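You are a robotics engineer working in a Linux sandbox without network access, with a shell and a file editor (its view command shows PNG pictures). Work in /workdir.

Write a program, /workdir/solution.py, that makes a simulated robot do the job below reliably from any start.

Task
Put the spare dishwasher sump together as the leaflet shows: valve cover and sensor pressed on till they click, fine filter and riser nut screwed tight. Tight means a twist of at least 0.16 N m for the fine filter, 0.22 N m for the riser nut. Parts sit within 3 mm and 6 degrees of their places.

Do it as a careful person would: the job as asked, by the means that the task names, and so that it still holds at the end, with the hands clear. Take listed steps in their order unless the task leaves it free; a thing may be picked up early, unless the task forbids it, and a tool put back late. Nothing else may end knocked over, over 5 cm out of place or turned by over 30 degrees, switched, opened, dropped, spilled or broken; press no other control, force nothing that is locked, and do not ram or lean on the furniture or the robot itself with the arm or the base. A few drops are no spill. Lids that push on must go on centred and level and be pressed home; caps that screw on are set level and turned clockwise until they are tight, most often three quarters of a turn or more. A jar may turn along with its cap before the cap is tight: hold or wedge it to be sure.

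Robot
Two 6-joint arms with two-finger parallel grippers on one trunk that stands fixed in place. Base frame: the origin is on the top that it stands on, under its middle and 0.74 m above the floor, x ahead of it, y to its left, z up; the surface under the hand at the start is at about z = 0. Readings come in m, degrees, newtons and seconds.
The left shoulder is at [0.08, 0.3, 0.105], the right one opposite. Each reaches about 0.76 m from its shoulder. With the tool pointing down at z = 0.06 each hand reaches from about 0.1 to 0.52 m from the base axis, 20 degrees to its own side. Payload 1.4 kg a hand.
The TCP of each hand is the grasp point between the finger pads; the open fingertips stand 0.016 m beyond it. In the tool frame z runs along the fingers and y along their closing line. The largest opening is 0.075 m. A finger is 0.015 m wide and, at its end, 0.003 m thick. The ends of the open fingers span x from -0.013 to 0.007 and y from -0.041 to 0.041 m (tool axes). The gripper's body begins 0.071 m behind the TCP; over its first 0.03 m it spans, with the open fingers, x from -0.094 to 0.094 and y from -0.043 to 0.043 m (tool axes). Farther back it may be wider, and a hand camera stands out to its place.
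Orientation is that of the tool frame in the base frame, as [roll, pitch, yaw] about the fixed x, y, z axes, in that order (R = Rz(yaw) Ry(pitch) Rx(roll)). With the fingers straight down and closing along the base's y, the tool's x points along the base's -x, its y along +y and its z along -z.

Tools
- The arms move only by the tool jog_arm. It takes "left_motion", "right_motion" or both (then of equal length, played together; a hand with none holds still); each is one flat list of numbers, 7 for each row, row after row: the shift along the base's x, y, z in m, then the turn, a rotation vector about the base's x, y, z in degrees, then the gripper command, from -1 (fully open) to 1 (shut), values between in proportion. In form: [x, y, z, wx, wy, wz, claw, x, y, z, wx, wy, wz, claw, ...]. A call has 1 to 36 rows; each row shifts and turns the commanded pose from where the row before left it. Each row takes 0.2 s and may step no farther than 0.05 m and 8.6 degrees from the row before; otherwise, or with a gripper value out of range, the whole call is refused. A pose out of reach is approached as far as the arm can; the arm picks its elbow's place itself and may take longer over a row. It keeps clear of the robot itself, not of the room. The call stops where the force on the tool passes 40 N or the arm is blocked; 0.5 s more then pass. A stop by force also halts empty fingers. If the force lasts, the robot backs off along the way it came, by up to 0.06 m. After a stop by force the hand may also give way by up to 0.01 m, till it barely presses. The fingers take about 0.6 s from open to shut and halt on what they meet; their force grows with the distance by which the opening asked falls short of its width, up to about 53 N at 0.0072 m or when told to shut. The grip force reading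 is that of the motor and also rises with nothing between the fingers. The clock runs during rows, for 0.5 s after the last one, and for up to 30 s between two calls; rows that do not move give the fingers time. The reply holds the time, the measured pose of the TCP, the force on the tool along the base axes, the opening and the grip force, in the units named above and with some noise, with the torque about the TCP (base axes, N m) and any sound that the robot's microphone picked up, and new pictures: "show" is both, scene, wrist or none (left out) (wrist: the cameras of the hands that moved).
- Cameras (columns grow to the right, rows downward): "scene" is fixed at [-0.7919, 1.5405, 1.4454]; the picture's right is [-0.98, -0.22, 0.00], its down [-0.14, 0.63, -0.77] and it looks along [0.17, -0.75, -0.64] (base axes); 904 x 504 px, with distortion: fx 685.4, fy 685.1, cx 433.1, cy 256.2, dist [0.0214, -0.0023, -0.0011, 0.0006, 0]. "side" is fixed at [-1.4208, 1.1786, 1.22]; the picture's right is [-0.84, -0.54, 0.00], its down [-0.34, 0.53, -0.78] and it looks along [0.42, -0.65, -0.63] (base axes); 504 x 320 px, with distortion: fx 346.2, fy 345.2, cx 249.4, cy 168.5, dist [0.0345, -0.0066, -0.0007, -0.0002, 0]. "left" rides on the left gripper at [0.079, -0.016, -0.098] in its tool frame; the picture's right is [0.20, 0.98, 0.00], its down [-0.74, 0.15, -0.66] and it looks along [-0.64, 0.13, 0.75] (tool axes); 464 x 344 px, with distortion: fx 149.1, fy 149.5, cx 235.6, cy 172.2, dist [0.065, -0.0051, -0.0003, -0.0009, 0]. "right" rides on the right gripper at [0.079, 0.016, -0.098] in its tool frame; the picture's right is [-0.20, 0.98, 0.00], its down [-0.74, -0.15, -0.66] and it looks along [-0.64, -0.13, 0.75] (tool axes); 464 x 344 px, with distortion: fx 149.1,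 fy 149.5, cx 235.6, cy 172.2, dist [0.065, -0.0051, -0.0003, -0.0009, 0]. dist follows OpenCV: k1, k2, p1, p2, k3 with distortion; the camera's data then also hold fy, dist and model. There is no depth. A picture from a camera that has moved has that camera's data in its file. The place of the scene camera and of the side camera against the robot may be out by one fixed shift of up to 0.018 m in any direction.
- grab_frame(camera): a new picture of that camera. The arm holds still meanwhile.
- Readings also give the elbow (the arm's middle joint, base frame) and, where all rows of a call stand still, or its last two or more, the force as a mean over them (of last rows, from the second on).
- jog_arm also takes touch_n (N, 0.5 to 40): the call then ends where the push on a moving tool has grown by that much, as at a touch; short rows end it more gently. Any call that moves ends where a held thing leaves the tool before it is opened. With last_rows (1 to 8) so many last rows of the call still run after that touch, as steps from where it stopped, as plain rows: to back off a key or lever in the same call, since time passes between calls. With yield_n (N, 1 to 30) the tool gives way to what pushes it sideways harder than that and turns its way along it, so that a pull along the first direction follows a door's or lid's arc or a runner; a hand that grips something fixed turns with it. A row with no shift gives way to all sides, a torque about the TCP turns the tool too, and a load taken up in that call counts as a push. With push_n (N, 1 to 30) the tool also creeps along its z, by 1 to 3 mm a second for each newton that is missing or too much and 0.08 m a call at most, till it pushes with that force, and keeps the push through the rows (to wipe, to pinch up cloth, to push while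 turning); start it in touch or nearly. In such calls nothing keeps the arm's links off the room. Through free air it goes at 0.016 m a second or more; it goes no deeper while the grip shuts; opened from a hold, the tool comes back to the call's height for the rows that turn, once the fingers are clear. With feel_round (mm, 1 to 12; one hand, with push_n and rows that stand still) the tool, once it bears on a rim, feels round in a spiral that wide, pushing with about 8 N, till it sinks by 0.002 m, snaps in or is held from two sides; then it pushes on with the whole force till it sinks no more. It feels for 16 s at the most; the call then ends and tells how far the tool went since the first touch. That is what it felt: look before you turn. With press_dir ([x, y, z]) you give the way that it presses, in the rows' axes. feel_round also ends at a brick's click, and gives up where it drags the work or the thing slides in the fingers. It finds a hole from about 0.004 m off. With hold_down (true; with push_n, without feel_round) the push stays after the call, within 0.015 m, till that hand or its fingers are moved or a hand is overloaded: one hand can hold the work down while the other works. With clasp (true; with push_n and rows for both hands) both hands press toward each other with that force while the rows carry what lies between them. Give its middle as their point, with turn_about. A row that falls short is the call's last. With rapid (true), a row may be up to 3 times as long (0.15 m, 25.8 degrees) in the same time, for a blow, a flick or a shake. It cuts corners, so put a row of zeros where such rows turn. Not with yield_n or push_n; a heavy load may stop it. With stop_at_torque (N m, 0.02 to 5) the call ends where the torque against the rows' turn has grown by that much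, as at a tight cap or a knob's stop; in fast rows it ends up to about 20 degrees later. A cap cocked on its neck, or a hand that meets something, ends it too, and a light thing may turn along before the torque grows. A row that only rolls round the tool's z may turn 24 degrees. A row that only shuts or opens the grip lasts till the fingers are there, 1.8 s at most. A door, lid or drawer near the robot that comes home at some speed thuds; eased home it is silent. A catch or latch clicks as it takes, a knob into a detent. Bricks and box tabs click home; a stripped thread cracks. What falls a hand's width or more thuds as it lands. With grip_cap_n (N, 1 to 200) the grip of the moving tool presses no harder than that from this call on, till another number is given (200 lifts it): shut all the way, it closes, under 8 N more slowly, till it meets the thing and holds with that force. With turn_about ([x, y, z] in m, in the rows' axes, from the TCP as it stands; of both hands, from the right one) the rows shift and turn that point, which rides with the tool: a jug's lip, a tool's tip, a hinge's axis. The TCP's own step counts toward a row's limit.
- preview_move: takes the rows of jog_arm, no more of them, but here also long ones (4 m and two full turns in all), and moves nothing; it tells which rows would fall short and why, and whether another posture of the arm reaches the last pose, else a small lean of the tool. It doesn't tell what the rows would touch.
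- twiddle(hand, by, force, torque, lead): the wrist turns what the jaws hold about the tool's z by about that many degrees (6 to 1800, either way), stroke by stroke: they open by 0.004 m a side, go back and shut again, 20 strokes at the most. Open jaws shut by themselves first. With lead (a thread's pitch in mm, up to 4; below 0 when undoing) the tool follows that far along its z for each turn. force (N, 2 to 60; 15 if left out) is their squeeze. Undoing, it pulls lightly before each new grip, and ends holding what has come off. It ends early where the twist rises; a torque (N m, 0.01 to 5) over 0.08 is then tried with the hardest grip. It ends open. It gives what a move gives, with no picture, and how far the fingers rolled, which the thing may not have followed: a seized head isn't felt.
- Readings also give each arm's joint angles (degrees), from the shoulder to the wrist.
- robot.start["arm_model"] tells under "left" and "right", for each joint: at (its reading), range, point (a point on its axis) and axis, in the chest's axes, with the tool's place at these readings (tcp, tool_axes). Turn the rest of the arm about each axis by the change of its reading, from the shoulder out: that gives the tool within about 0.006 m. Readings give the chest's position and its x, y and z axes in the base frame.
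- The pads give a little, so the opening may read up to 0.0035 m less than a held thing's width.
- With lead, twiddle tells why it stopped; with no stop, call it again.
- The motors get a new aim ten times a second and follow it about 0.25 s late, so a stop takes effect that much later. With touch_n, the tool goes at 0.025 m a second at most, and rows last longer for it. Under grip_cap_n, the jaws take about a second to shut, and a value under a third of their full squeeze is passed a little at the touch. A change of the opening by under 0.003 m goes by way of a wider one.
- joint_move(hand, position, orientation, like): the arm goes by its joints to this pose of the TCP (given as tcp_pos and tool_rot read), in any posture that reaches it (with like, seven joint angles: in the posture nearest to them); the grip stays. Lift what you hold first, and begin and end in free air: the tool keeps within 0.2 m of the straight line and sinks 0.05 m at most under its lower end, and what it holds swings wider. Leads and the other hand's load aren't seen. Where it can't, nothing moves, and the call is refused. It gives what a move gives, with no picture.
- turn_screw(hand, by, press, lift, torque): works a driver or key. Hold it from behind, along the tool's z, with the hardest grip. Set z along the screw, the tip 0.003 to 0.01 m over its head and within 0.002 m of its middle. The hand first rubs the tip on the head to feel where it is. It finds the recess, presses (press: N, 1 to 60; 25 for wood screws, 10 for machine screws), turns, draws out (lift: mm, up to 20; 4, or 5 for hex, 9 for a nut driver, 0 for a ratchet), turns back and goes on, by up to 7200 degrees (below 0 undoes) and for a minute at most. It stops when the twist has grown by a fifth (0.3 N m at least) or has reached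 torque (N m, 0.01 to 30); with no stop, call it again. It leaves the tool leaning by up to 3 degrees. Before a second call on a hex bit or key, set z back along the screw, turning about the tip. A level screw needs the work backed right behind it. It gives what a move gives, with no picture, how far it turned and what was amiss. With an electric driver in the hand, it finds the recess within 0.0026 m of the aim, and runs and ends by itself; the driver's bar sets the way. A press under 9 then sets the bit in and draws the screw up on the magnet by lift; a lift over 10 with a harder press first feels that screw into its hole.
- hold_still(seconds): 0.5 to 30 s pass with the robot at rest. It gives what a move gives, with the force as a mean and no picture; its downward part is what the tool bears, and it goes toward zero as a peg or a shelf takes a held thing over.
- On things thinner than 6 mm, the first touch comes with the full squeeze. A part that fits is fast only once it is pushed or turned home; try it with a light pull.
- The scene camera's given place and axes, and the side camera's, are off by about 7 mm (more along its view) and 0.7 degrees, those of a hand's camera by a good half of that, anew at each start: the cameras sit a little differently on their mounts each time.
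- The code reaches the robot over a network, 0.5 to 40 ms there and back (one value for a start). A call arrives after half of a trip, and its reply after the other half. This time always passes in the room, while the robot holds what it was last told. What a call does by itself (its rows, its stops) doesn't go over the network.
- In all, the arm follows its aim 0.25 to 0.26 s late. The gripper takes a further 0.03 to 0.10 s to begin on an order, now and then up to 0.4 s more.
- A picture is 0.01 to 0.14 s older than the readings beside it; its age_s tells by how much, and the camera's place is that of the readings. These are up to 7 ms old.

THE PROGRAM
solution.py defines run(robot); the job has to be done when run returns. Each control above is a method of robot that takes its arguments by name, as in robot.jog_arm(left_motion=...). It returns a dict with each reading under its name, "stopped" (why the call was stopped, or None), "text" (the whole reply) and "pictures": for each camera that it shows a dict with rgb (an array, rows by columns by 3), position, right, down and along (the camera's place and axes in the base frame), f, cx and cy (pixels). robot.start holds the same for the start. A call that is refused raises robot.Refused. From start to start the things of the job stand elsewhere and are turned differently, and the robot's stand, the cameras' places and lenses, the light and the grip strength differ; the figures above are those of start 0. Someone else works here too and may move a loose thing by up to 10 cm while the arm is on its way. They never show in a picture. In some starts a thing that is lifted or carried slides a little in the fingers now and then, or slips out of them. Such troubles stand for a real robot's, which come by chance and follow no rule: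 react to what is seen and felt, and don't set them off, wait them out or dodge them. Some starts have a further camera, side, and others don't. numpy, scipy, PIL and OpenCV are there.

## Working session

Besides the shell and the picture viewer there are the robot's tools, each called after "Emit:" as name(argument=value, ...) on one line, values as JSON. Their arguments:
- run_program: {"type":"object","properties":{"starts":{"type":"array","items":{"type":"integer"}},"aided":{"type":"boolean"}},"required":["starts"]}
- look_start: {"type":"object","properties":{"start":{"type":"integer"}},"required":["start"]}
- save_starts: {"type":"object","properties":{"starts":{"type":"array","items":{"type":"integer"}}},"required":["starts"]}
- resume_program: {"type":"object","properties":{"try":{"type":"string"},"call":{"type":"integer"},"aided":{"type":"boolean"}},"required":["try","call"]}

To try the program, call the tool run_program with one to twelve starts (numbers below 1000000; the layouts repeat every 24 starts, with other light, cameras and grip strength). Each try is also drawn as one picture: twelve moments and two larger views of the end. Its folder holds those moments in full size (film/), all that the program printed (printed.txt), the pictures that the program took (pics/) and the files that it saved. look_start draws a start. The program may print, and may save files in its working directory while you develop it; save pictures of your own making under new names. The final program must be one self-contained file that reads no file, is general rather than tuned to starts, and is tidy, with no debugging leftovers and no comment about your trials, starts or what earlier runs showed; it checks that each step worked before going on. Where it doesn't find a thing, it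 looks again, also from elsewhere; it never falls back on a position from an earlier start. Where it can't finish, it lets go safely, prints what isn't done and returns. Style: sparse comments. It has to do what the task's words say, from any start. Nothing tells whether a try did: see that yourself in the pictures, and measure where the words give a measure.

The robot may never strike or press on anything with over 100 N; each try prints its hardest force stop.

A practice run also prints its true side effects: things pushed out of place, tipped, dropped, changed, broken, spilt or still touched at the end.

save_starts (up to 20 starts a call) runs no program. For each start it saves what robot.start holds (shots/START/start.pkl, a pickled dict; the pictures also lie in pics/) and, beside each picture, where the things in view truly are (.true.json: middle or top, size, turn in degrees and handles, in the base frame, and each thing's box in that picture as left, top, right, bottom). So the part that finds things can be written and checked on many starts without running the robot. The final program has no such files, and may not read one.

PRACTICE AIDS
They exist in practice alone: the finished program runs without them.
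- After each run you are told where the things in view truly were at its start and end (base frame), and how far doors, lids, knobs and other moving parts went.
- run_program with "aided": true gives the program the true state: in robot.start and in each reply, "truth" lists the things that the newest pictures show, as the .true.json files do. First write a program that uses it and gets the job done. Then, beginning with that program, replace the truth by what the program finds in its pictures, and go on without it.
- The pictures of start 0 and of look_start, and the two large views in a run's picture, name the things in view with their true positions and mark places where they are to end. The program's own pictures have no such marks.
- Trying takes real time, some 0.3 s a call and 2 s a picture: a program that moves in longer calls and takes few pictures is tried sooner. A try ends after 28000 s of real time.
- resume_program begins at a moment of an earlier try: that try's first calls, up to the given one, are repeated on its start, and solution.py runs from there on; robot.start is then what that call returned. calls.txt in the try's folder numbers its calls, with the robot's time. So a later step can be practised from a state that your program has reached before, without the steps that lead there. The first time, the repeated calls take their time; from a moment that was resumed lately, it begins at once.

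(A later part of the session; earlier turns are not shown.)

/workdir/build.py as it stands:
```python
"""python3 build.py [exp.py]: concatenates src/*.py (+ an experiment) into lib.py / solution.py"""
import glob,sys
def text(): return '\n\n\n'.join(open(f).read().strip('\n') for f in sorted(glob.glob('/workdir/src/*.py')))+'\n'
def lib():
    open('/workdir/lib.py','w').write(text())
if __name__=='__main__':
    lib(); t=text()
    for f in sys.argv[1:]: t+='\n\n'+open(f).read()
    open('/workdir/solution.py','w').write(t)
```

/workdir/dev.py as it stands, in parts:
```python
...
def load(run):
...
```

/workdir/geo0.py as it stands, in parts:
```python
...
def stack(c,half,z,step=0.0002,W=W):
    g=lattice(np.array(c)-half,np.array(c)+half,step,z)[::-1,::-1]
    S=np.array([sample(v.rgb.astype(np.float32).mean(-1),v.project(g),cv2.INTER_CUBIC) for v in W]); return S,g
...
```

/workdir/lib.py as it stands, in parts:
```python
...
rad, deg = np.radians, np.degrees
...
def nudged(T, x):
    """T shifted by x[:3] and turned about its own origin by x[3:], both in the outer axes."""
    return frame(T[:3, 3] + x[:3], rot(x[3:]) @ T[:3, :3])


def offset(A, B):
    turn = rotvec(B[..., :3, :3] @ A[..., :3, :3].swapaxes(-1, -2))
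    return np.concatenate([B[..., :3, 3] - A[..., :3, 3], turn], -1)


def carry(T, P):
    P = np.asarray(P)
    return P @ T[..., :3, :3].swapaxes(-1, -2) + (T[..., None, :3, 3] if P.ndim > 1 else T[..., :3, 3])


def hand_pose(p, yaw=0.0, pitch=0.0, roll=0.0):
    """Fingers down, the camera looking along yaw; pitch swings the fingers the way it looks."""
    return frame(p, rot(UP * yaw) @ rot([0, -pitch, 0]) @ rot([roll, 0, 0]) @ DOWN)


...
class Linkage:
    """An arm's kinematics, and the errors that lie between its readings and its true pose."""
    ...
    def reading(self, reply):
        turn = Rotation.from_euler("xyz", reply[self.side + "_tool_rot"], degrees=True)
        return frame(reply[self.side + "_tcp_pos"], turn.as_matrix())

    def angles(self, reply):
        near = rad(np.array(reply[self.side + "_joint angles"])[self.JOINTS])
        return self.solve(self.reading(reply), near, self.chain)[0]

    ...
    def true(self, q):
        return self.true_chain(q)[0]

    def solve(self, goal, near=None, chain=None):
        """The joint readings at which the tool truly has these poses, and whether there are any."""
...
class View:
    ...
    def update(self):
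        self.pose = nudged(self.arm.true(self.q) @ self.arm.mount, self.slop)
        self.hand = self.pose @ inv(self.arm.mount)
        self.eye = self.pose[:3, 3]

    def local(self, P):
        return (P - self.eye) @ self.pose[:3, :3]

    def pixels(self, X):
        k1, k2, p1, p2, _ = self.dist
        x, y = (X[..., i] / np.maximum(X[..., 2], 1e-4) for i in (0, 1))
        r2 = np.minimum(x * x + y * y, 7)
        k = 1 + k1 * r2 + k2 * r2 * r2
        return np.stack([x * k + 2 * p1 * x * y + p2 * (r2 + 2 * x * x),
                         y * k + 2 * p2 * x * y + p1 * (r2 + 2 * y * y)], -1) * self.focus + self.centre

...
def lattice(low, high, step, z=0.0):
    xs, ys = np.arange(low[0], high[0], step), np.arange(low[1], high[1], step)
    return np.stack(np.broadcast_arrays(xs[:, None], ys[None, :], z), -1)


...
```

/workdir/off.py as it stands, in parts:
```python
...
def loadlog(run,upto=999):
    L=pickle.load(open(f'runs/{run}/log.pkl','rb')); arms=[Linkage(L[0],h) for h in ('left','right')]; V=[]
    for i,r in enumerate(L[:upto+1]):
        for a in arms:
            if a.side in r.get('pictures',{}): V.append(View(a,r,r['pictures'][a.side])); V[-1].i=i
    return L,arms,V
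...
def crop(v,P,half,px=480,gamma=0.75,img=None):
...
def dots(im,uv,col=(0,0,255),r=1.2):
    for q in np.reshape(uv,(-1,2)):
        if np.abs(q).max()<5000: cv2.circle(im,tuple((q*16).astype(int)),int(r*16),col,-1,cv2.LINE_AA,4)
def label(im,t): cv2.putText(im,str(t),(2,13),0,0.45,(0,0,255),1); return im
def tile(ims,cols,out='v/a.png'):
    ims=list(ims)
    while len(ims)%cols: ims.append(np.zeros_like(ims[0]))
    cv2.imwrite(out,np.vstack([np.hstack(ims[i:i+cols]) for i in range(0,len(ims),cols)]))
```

View /workdir/v/a.png

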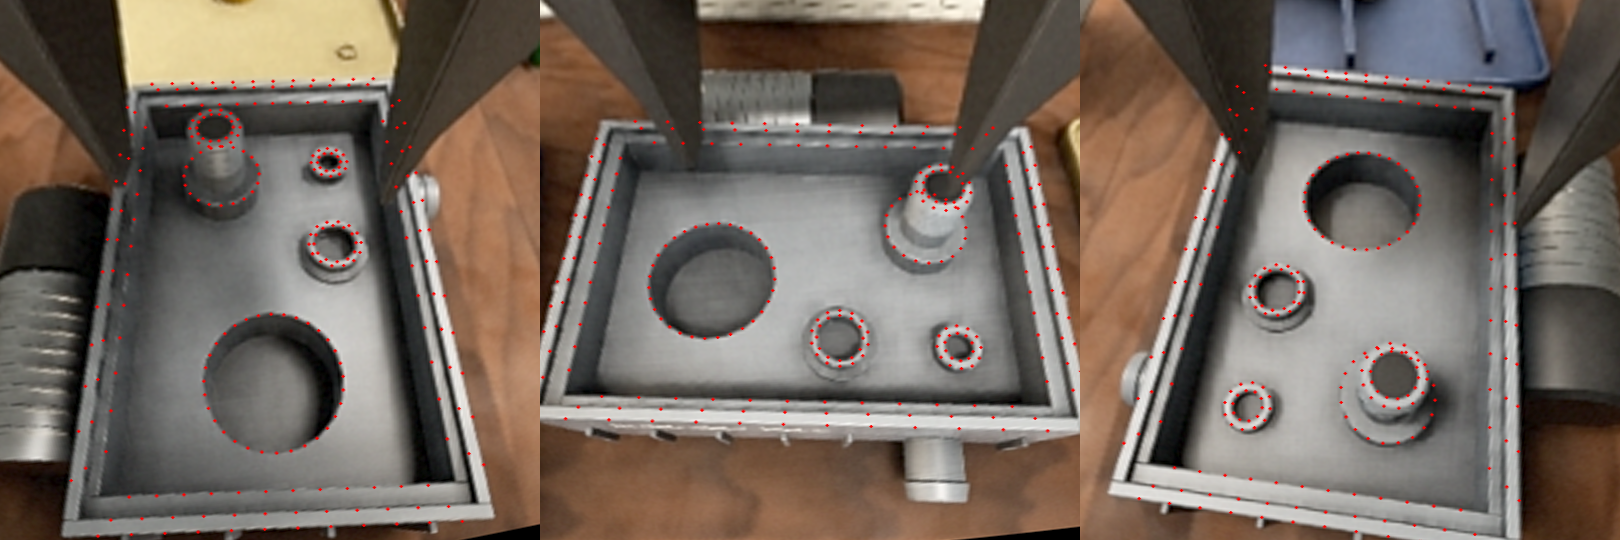

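```bash
cd /workdir
cat > geo2.py <<'EOF'
from off import *
arms,V=pickle.load(open('runs/005_start0/cal.pkl','rb'))
T={'strainer':([0.376,-0.162,0.029],0.04),'cover':([0.31,-0.104,0.012],0.024),'sensor':([0.107,-0.017,0.01],0.018),'filter':([0.303,-0.259,0.034],0.05),'nut':([0.281,-0.165,0.013],0.028),'seal':([0.207,0.387,0.016],0.026)}
L,a4,V4=loadlog('004_start0') if os.path.exists('runs/004_start0/log.pkl') else (0,0,[])
ims=[]
for n,(P,h) in T.items():
    c=[]
    for k,v in enumerate(V):
        X=v.local(np.array(P)); uv=v.pixels(X); el=deg(np.arcsin((v.eye[2]-P[2])/norm(X)))
        if X[2]>0.03 and 15<uv[0]<450 and 10<uv[1]<330 and X[2]<0.22 and (uv[1]<140 or not 50<uv[0]<410): c.append((el+200*X[2],k,el))
    c.sort()
    for d,k,el in (c*4)[:4]: ims.append(label(crop(V[k],P,h,260,0.65)[0],f'{n} {k} {el:.0f}'))
tile(ims,6)
EOF
python3 geo2.py; ls runs/004_start0
```

```text
calls.txt
film
film.png
log.pkl
pics
printed.txt
solution.pyTraceback (most recent call last):
  File "/workdir/geo2.py", line 4, in <module>
    L,a4,V4=loadlog('004_start0') if os.path.exists('runs/004_start0/log.pkl') else (0,0,[])
            ~~~~~~~^^^^^^^^^^^^^^
  File "/workdir/off.py", line 6, in loadlog
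    L=pickle.load(open(f'runs/{run}/log.pkl','rb')); arms=[Linkage(L[0],h) for h in ('left','right')]; V=[]
                                                           ~~~~~~~^^^^^^^^
  File "/workdir/lib.py", line 109, in __init__
    model, chest = start["arm_model"][side], np.array(start["chest position"])
                   ~~~~~^^^^^^^^^^^^^
KeyError: 'arm_model'
```

View /workdir/v/a.png

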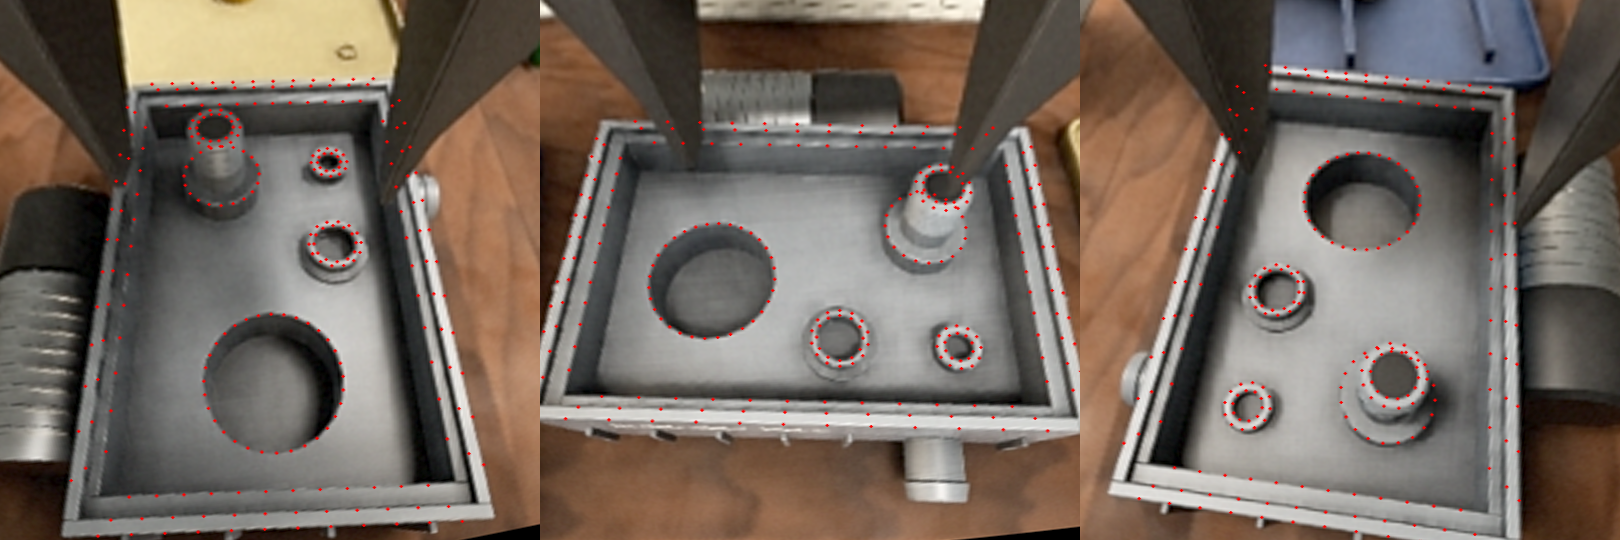

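```bash
cd /workdir && sed -i '/loadlog/d' geo2.py && python3 geo2.py
```

```text
(no output)
```

View /workdir/v/a.png

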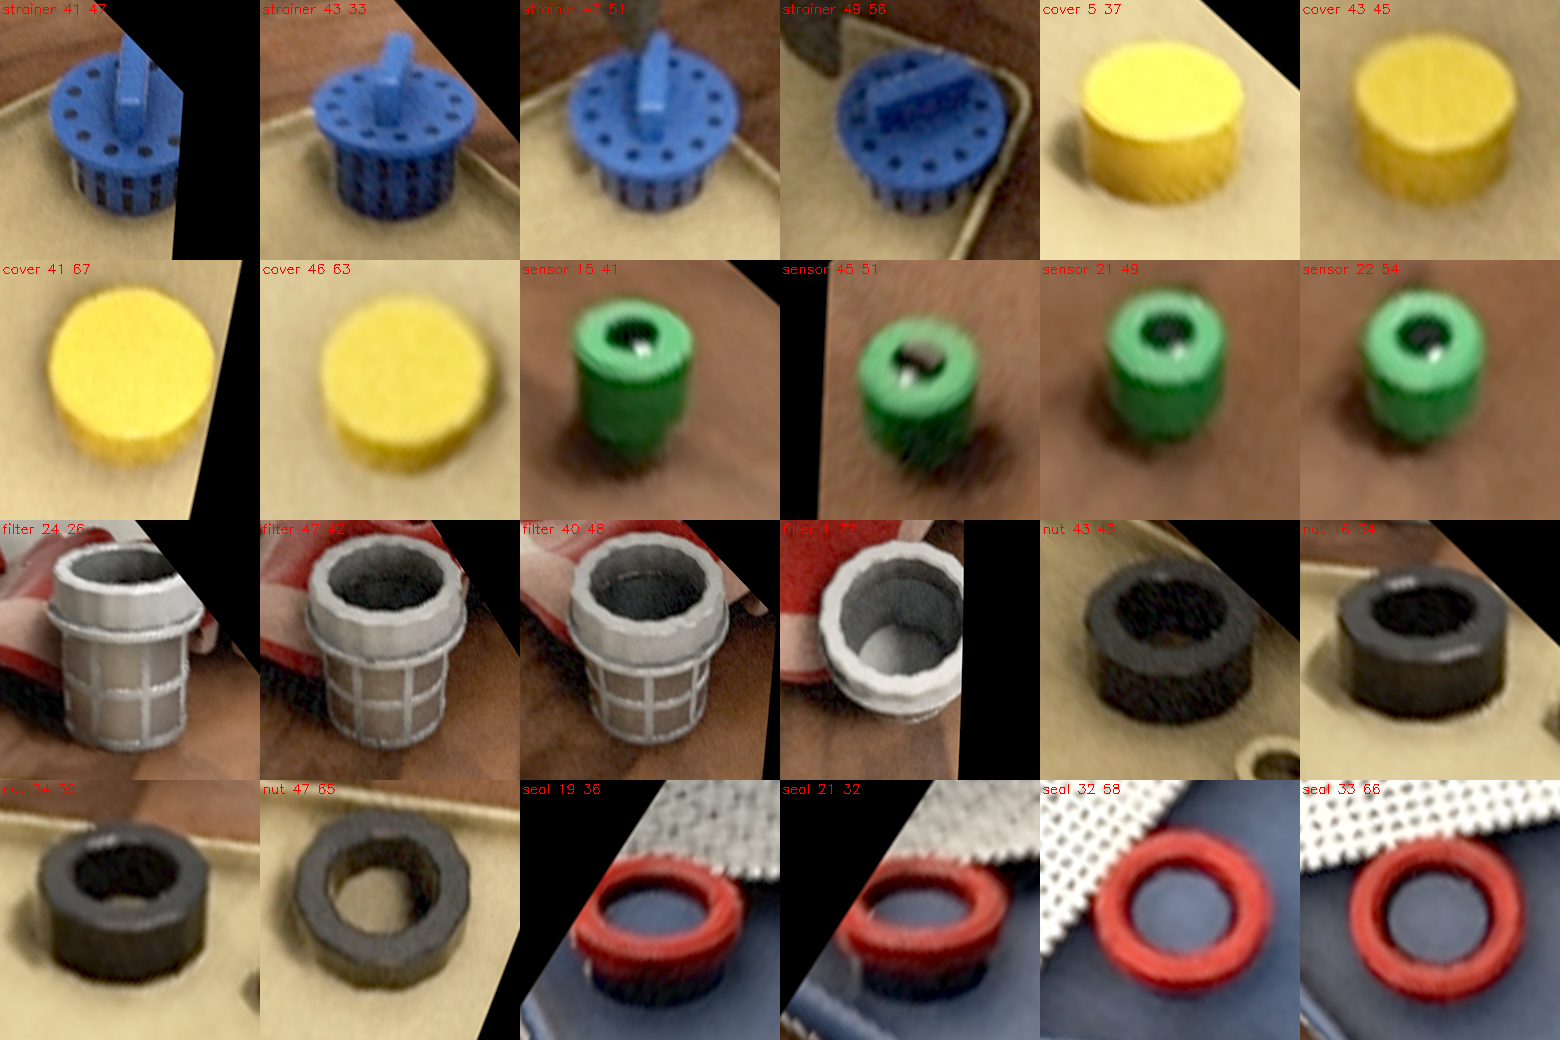

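```bash
cd /workdir && cat > exp_common.py <<'EOF'
import pickle
np.set_printoptions(precision=4,suppress=True,linewidth=170)
class Spy:
    """records every call and reply"""
    def __init__(s,robot): s._r=robot; s.start=robot.start; s.Refused=robot.Refused; s.log=[robot.start]; s.calls=[None]
    def __getattr__(s,name):
        def call(**k):
            r=getattr(s._r,name)(**k); s.log.append(r); s.calls.append((name,k)); return r
        return call
    def save(s):
        pickle.dump(s.log,open('log.pkl','wb')); pickle.dump(s.calls,open('calls.pkl','wb'))
EOF
cat > exp1.py <<'EOF'
def run(robot):
    robot=Spy(robot); A={h:Linkage(robot.start,h) for h in ('left','right')}
    cmd={h:A[h].reading(robot.start) for h in A}; data=[]
    def go(h,T,g=-1,n=None,still=1,**k):
        d=offset(cmd[h],T); n=n or int(max(norm(d[:3])/0.035,norm(d[3:])/rad(8)))+1
        r=robot.jog_arm(**{h+'_motion':[float(v) for v in [*(d[:3]/n),*deg(d[3:]/n),g]*n+([0]*6+[g])*still]},**k); cmd[h]=T
        q=A[h].angles(r); data.append((h,A[h].solve(T,q,A[h].chain)[0],q,r[h+'_contact_force'],r[h+'_wrist_torque'])); return r
    rng=np.random.default_rng(0)
    for c,yaw in (((0.28,0.17,0.125),-30),((0.2,0.36,0.12),20)):
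        T=hand_pose(c,rad(yaw)); go('left',T)
        for i in range(30):
            s=[0.02,0.004,0.0015][i%3]
            T=nudged(hand_pose(c,rad(yaw)) if i%3==0 else T,np.r_[rng.normal(0,s,2),rng.normal(0,s/3),rng.normal(0,2*s,3)]); go('left',T)
    pickle.dump(data,open('data.pkl','wb'))
    go('right',hand_pose((0.25,-0.25,0.16),rad(40),rad(20)))
    go('right',hand_pose((0.25,-0.09,0.17),rad(70),rad(45)))
    for yaw in (0,-45,-90,45):
        go('left',hand_pose((0.3,0.13,0.125),rad(yaw))); go('right',cmd['right'],show='wrist')
    go('left',hand_pose((0.3,0.13,0.125),rad(0)),1); go('right',cmd['right'],show='wrist')
    go('right',hand_pose((0.25,-0.25,0.16),rad(40),rad(20)))
    go('left',hand_pose((0.17,0.17,0.125),rad(-40)),1)
    go('left',hand_pose((0.17,0.17,0.04),rad(-40)),1)
    def say(r,t): print(t,r['t'],r['stopped'],r['left_tcp_pos'],r['left_contact_force'],[l for l in r['text'].split('\n') if not l.startswith(('left_','right_','t:','chest','left j','right j'))])
    def rows(dz,n,**k):
        r=robot.jog_arm(left_motion=[0,0,dz,0,0,0,1]*n,**k); say(r,f'{dz}x{n} {k}')
    for tn in (2,5):
        rows(-0.004,10,touch_n=tn); rows(0,3); rows(0.005,3)
    rows(0,10,push_n=10); rows(0,3); rows(0.005,3)
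    robot.save()
EOF
python3 build.py exp_common.py exp1.py
```

```text
(no output)
```

Emit:
run_program(starts=[0])

```text
start 0: the program ran to its end; ended at 102 s after 86 calls; force stops 0; side effects: none; picture: runs/007_start0/film.png
truly, at the start (base frame, m): spare sump unit middle [0.319, 0.159, 0.041], turned -91.0 degrees; valve ball middle [0.105, 0.045, 0.008], turned -162.0 degrees; riser seal middle [0.207, 0.387, 0.016], turned -81.0 degrees; sieve plate middle [0.227, 0.458, 0.025], turned 161.0 degrees; coarse strainer middle [0.376, -0.162, 0.029], turned 140.0 degrees; valve cover middle [0.31, -0.104, 0.012], turned 136.0 degrees; water sensor middle [0.107, -0.017, 0.01], turned -61.0 degrees; fine filter middle [0.303, -0.259, 0.034], turned -104.0 degrees; riser nut middle [0.281, -0.165, 0.013], turned 38.0 degrees; red tea towel middle [0.35, -0.327, 0.02], its own corners [[0.226, -0.326, 0.001], [0.316, -0.373, 0.001], [0.474, -0.258, 0.001], [0.396, -0.364, 0.02]], 19% lying open; blue parts tray middle [0.284, 0.399, 0.008], turned -81.0 degrees; beige parts tray middle [0.309, -0.091, 0.007], turned -88.0 degrees; sump leaflet middle [0.61, 0.17, 0.133], turned -91.0 degrees; green glass cloth middle [0.303, 0.647, 0.022], its own corners [[0.358, 0.699, 0.007], [0.318, 0.6, 0.001], [0.367, 0.617, 0.032], [0.238, 0.773, 0.001]], 25% lying open; beige narrow tray middle [0.311, -0.184, -0.305], turned -90.0 degrees
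truly, at the end (base frame, m): spare sump unit middle [0.319, 0.159, 0.041], turned -91.0 degrees; valve ball middle [0.105, 0.045, 0.008], turned -162.0 degrees; riser seal middle [0.207, 0.387, 0.016], turned -81.0 degrees; sieve plate middle [0.227, 0.458, 0.025], turned 161.0 degrees; coarse strainer middle [0.376, -0.162, 0.029], turned 140.0 degrees; valve cover middle [0.31, -0.104, 0.012], turned 136.0 degrees; water sensor middle [0.107, -0.017, 0.01], turned -61.0 degrees; fine filter middle [0.303, -0.259, 0.034], turned -104.0 degrees; riser nut middle [0.281, -0.165, 0.013], turned 38.0 degrees; red tea towel middle [0.35, -0.327, 0.02], its own corners [[0.226, -0.326, 0.001], [0.316, -0.373, 0.001], [0.474, -0.258, 0.001], [0.396, -0.364, 0.02]], 19% lying open; beige parts tray middle [0.309, -0.091, 0.007], turned -88.0 degrees; blue parts tray middle [0.284, 0.399, 0.008], turned -81.0 degrees; spare spray arm middle [0.181, 0.156, -0.286], turned -90.0 degrees; assembly board middle [0.231, 0.156, -0.387], turned -90.0 degrees; sump leaflet middle [0.61, 0.17, 0.133], turned -91.0 degrees
-0.004x10 {'touch_n': 2} 90.8 stopped in row 7 (left hand): the force on the tool changed by as much as was asked; the commanded pose now lies on the row's line, as far along as the tool got [0.1686, 0.1708, 0.0204] [-0.8, 0.1, 1.1] ["stopped in row 7 (left hand): the force on the tool changed by as much as was asked; the commanded pose now lies on the row's line, as far along as the tool got"]
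0x3 {} 91.9 None [0.1696, 0.1705, 0.0203] [-0.7, 0.6, 0.8] []
0.005x3 {} 93.1 None [0.1698, 0.1704, 0.0347] [-1.5, 0.9, -0.7] []
-0.004x10 {'touch_n': 5} 94.8 stopped in row 6 (left hand): the force on the tool changed by as much as was asked; the commanded pose now lies on the row's line, as far along as the tool got [0.1688, 0.1717, 0.0205] [-0.7, 0.9, 0.9] ["stopped in row 6 (left hand): the force on the tool changed by as much as was asked; the commanded pose now lies on the row's line, as far along as the tool got"]
0x3 {} 96.0 None [0.1689, 0.1717, 0.0204] [-0.8, 0.2, 0.8] []
0.005x3 {} 97.1 None [0.1689, 0.1716, 0.0342] [0.3, -0.1, -1.4] []
0x10 {'push_n': 10} 99.7 None [0.1697, 0.1702, 0.0195] [-1.8, 0.5, 10.0] []
0x3 {} 100.8 None [0.1697, 0.1702, 0.0195] [-2.5, 0.2, 9.1] []
0.005x3 {} 102.0 None [0.169, 0.1722, 0.0245] [-0.4, -0.2, -0.4] []
```

```bash
cd /workdir && python3 -c "
from off import *
D=pickle.load(open('runs/007_start0/data.pkl','rb'))
C=deg(np.array([d[1] for d in D])); Q=deg(np.array([d[2] for d in D]))
np.set_printoptions(precision=2)
for i in range(1,26): print((C[i]-C[i-1]).round(2),'|',(C[i]-Q[i]).round(2),D[i][3])
for j in range(6):
    d=np.diff(C[:,j]); e=(C-Q)[1:,j]; 
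    print(j,'big+',e[d>1].mean().round(2),e[d>1].std().round(2),'big-',e[d<-1].mean().round(2),e[d<-1].std().round(2),'max',e.max().round(2),e.min().round(2))
L,arms,V=loadlog('007_start0')
ims=[cv2.resize((255*(v.rgb[::-1,::-1,::-1]/255.)**0.6).astype(np.uint8),None,fx=1.15,fy=1.15) for v in V[2:]]
tile(ims,3)
"
```

```text
[ 0.53 -0.08 -1.03  0.19  0.85  1.36] | [ 0.25  0.01 -0.26  0.03  0.52  0.08] [0.2, -0.1, 0.3]
[-1.32  0.06  0.06 -0.68 -0.38 -1.3 ] | [-0.23  0.03 -0.16 -0.16  0.05  0.02] [-0.4, -0.3, 0.0]
[ 0.36 -0.76  0.95 -0.34 -0.05  0.31] | [-0.14 -0.4   0.17 -0.19 -0.01  0.05] [0.5, -0.2, -0.3]
[-2.02  0.31  0.84  0.62  3.07 -2.  ] | [-0.25  0.05 -0.09  0.35  0.18 -0.14] [-0.6, 0.8, -0.8]
[-0.56  0.31 -0.19 -0.52 -0.28 -0.46] | [-0.33  0.22 -0.31 -0.08 -0.2  -0.12] [-1.2, -0.1, -0.1]
[ 0.22 -0.18  0.24  0.04  0.07  0.28] | [-0.2   0.03 -0.07 -0.06 -0.13 -0.13] [-0.1, 1.1, -0.1]
[ 6.58 -2.19  0.65  1.38  1.2   9.07] | [ 0.38 -0.22  0.06  0.4   0.26  0.42] [1.0, -0.5, 0.5]
[-1.51  1.05 -1.13  0.52 -0.49 -0.62] | [-0.03  0.21 -0.19  0.18 -0.17  0.01] [-1.0, 0.4, -0.8]
[-0.72  0.16 -0.23 -0.08 -0.17 -0.61] | [-0.35  0.18 -0.24  0.13 -0.34 -0.3 ] [-1.3, 0.5, -0.2]
[ 1.72 -5.66  6.3  -2.01 -0.98 -4.3 ] | [ 0.18  0.19 -0.57  0.54 -0.25 -0.18] [1.3, -1.4, 0.7]
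[ 0.88  0.27 -0.79  0.56 -0.25  0.77] | [ 0.41  0.32 -0.68  0.59  0.09  0.45] [-0.7, 0.4, -1.5]
[-0.84 -0.01 -0.1  -0.13 -0.34 -0.72] | [-0.13 -0.01 -0.31  0.22 -0.23  0.13] [0.0, 0.0, -0.9]
[ -4.48   9.33 -11.66   1.1   -4.07  -0.75] | [-0.23  0.41 -0.62  0.51 -0.44 -0.23] [-3.3, 1.8, -0.7]
[-1.34 -1.05  1.11 -0.29 -0.27 -1.83] | [-0.05 -0.27 -0.21  0.2  -0.1  -0.05] [0.6, -0.2, -0.5]
[ 0.12 -0.49  0.48 -0.01  0.28  0.4 ] | [-0.05 -0.26 -0.1   0.08  0.07  0.02] [0.0, 0.3, 0.0]
[-4.   -5.54  9.92 -1.48  0.06 -3.61] | [-0.18  0.07 -0.05 -0.02 -0.05 -0.01] [0.6, 0.1, 0.1]
[-0.09  0.29  0.11 -0.46 -0.68  0.37] | [-0.13  0.33 -0.04 -0.39 -0.23  0.2 ] [-0.8, 0.4, 0.1]
[ 0.22 -0.1  -0.03 -0.09 -0.15  0.32] | [ 0.11  0.21 -0.15 -0.17 -0.07  0.25] [0.5, 0.6, -0.4]
[ 9.98 -4.86  4.77  0.57  2.9   7.52] | [ 0.39 -0.23 -0.15  0.28  0.31  0.25] [0.9, -0.1, 0.9]
[ 0.15  1.32 -1.6   0.79  0.05  0.69] | [ 0.18  0.21 -0.22  0.2   0.19  0.18] [-0.3, 0.7, -0.4]
[-0.47 -0.08  0.05 -0.12 -0.19 -0.6 ] | [-0.01  0.12 -0.21  0.14  0.1  -0.15] [-0.4, -0.4, 0.2]
[-1.84 -0.94  0.79 -3.48 -0.88 -2.07] | [-0.03 -0.41  0.05  0.22  0.03 -0.19] [0.4, -1.0, -0.3]
[-1.17  0.39 -0.27  0.68  0.04 -0.64] | [-0.27 -0.05 -0.11  0.01  0.03 -0.3 ] [0.3, -0.3, -0.7]
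[ 0.06 -0.79  0.72  0.16  0.04  0.13] | [ 0.03 -0.22  0.2   0.06  0.07 -0.04] [1.7, -0.5, -0.6]
[ 0.15  9.76 -7.91 -1.16  1.41  1.39] | [ 0.23  0.52 -0.65  0.12  0.28  0.29] [-0.6, 0.6, -0.6]
0 big+ 0.21 0.13 big- -0.14 0.21 max 0.41 -0.78
1 big+ 0.26 0.2 big- -0.1 0.2 max 0.52 -0.41
2 big+ -0.0 0.3 big- -0.33 0.25 max 0.49 -0.87
3 big+ 0.19 0.3 big- -0.01 0.29 max 0.59 -0.56
4 big+ 0.26 0.08 big- -0.16 0.23 max 0.52 -0.47
5 big+ 0.14 0.2 big- -0.09 0.23 max 0.46 -0.77
```

View /workdir/v/a.png

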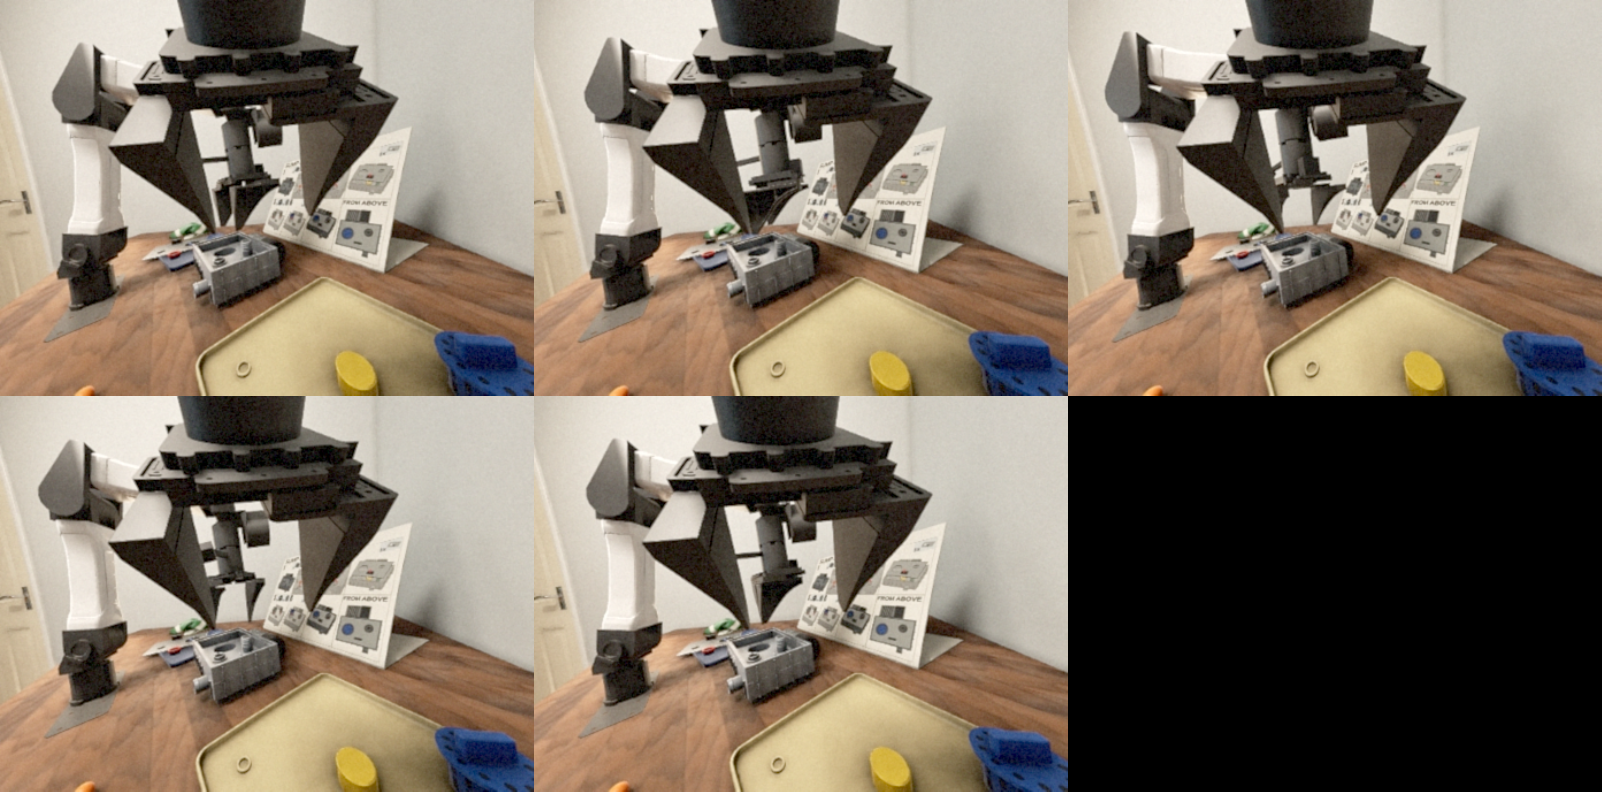

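```bash
cd /workdir && python3 -c "
from off import *
L,arms,V=loadlog('007_start0')
a0,_=pickle.load(open('runs/005_start0/cal.pkl','rb'))
for a,b in zip(arms,a0): a.errors=b.errors
ims=[]
for v in (V[2],V[6],V[4]):
    v.update(); T=arms[0].true(arms[0].angles(L[v.i])); im,f=crop(v,carry(T,[-0.02,0,-0.09]),0.14,540,0.45)
    g=lattice((-0.12,-0.2),(0.101,0.021),0.02); P=np.stack([g[...,0],0*g[...,0],g[...,1]],-1) if v is not V[4] else np.stack([0*g[...,0],g[...,0],g[...,1]],-1)
    dots(im,f(carry(T,P.reshape(-1,3)))); dots(im,f(carry(T,[[0,0,0],[0.079,-0.016,-0.098]])),(0,255,0),3); ims.append(im)
tile(ims,3)
"
```

```text
(no output)
```

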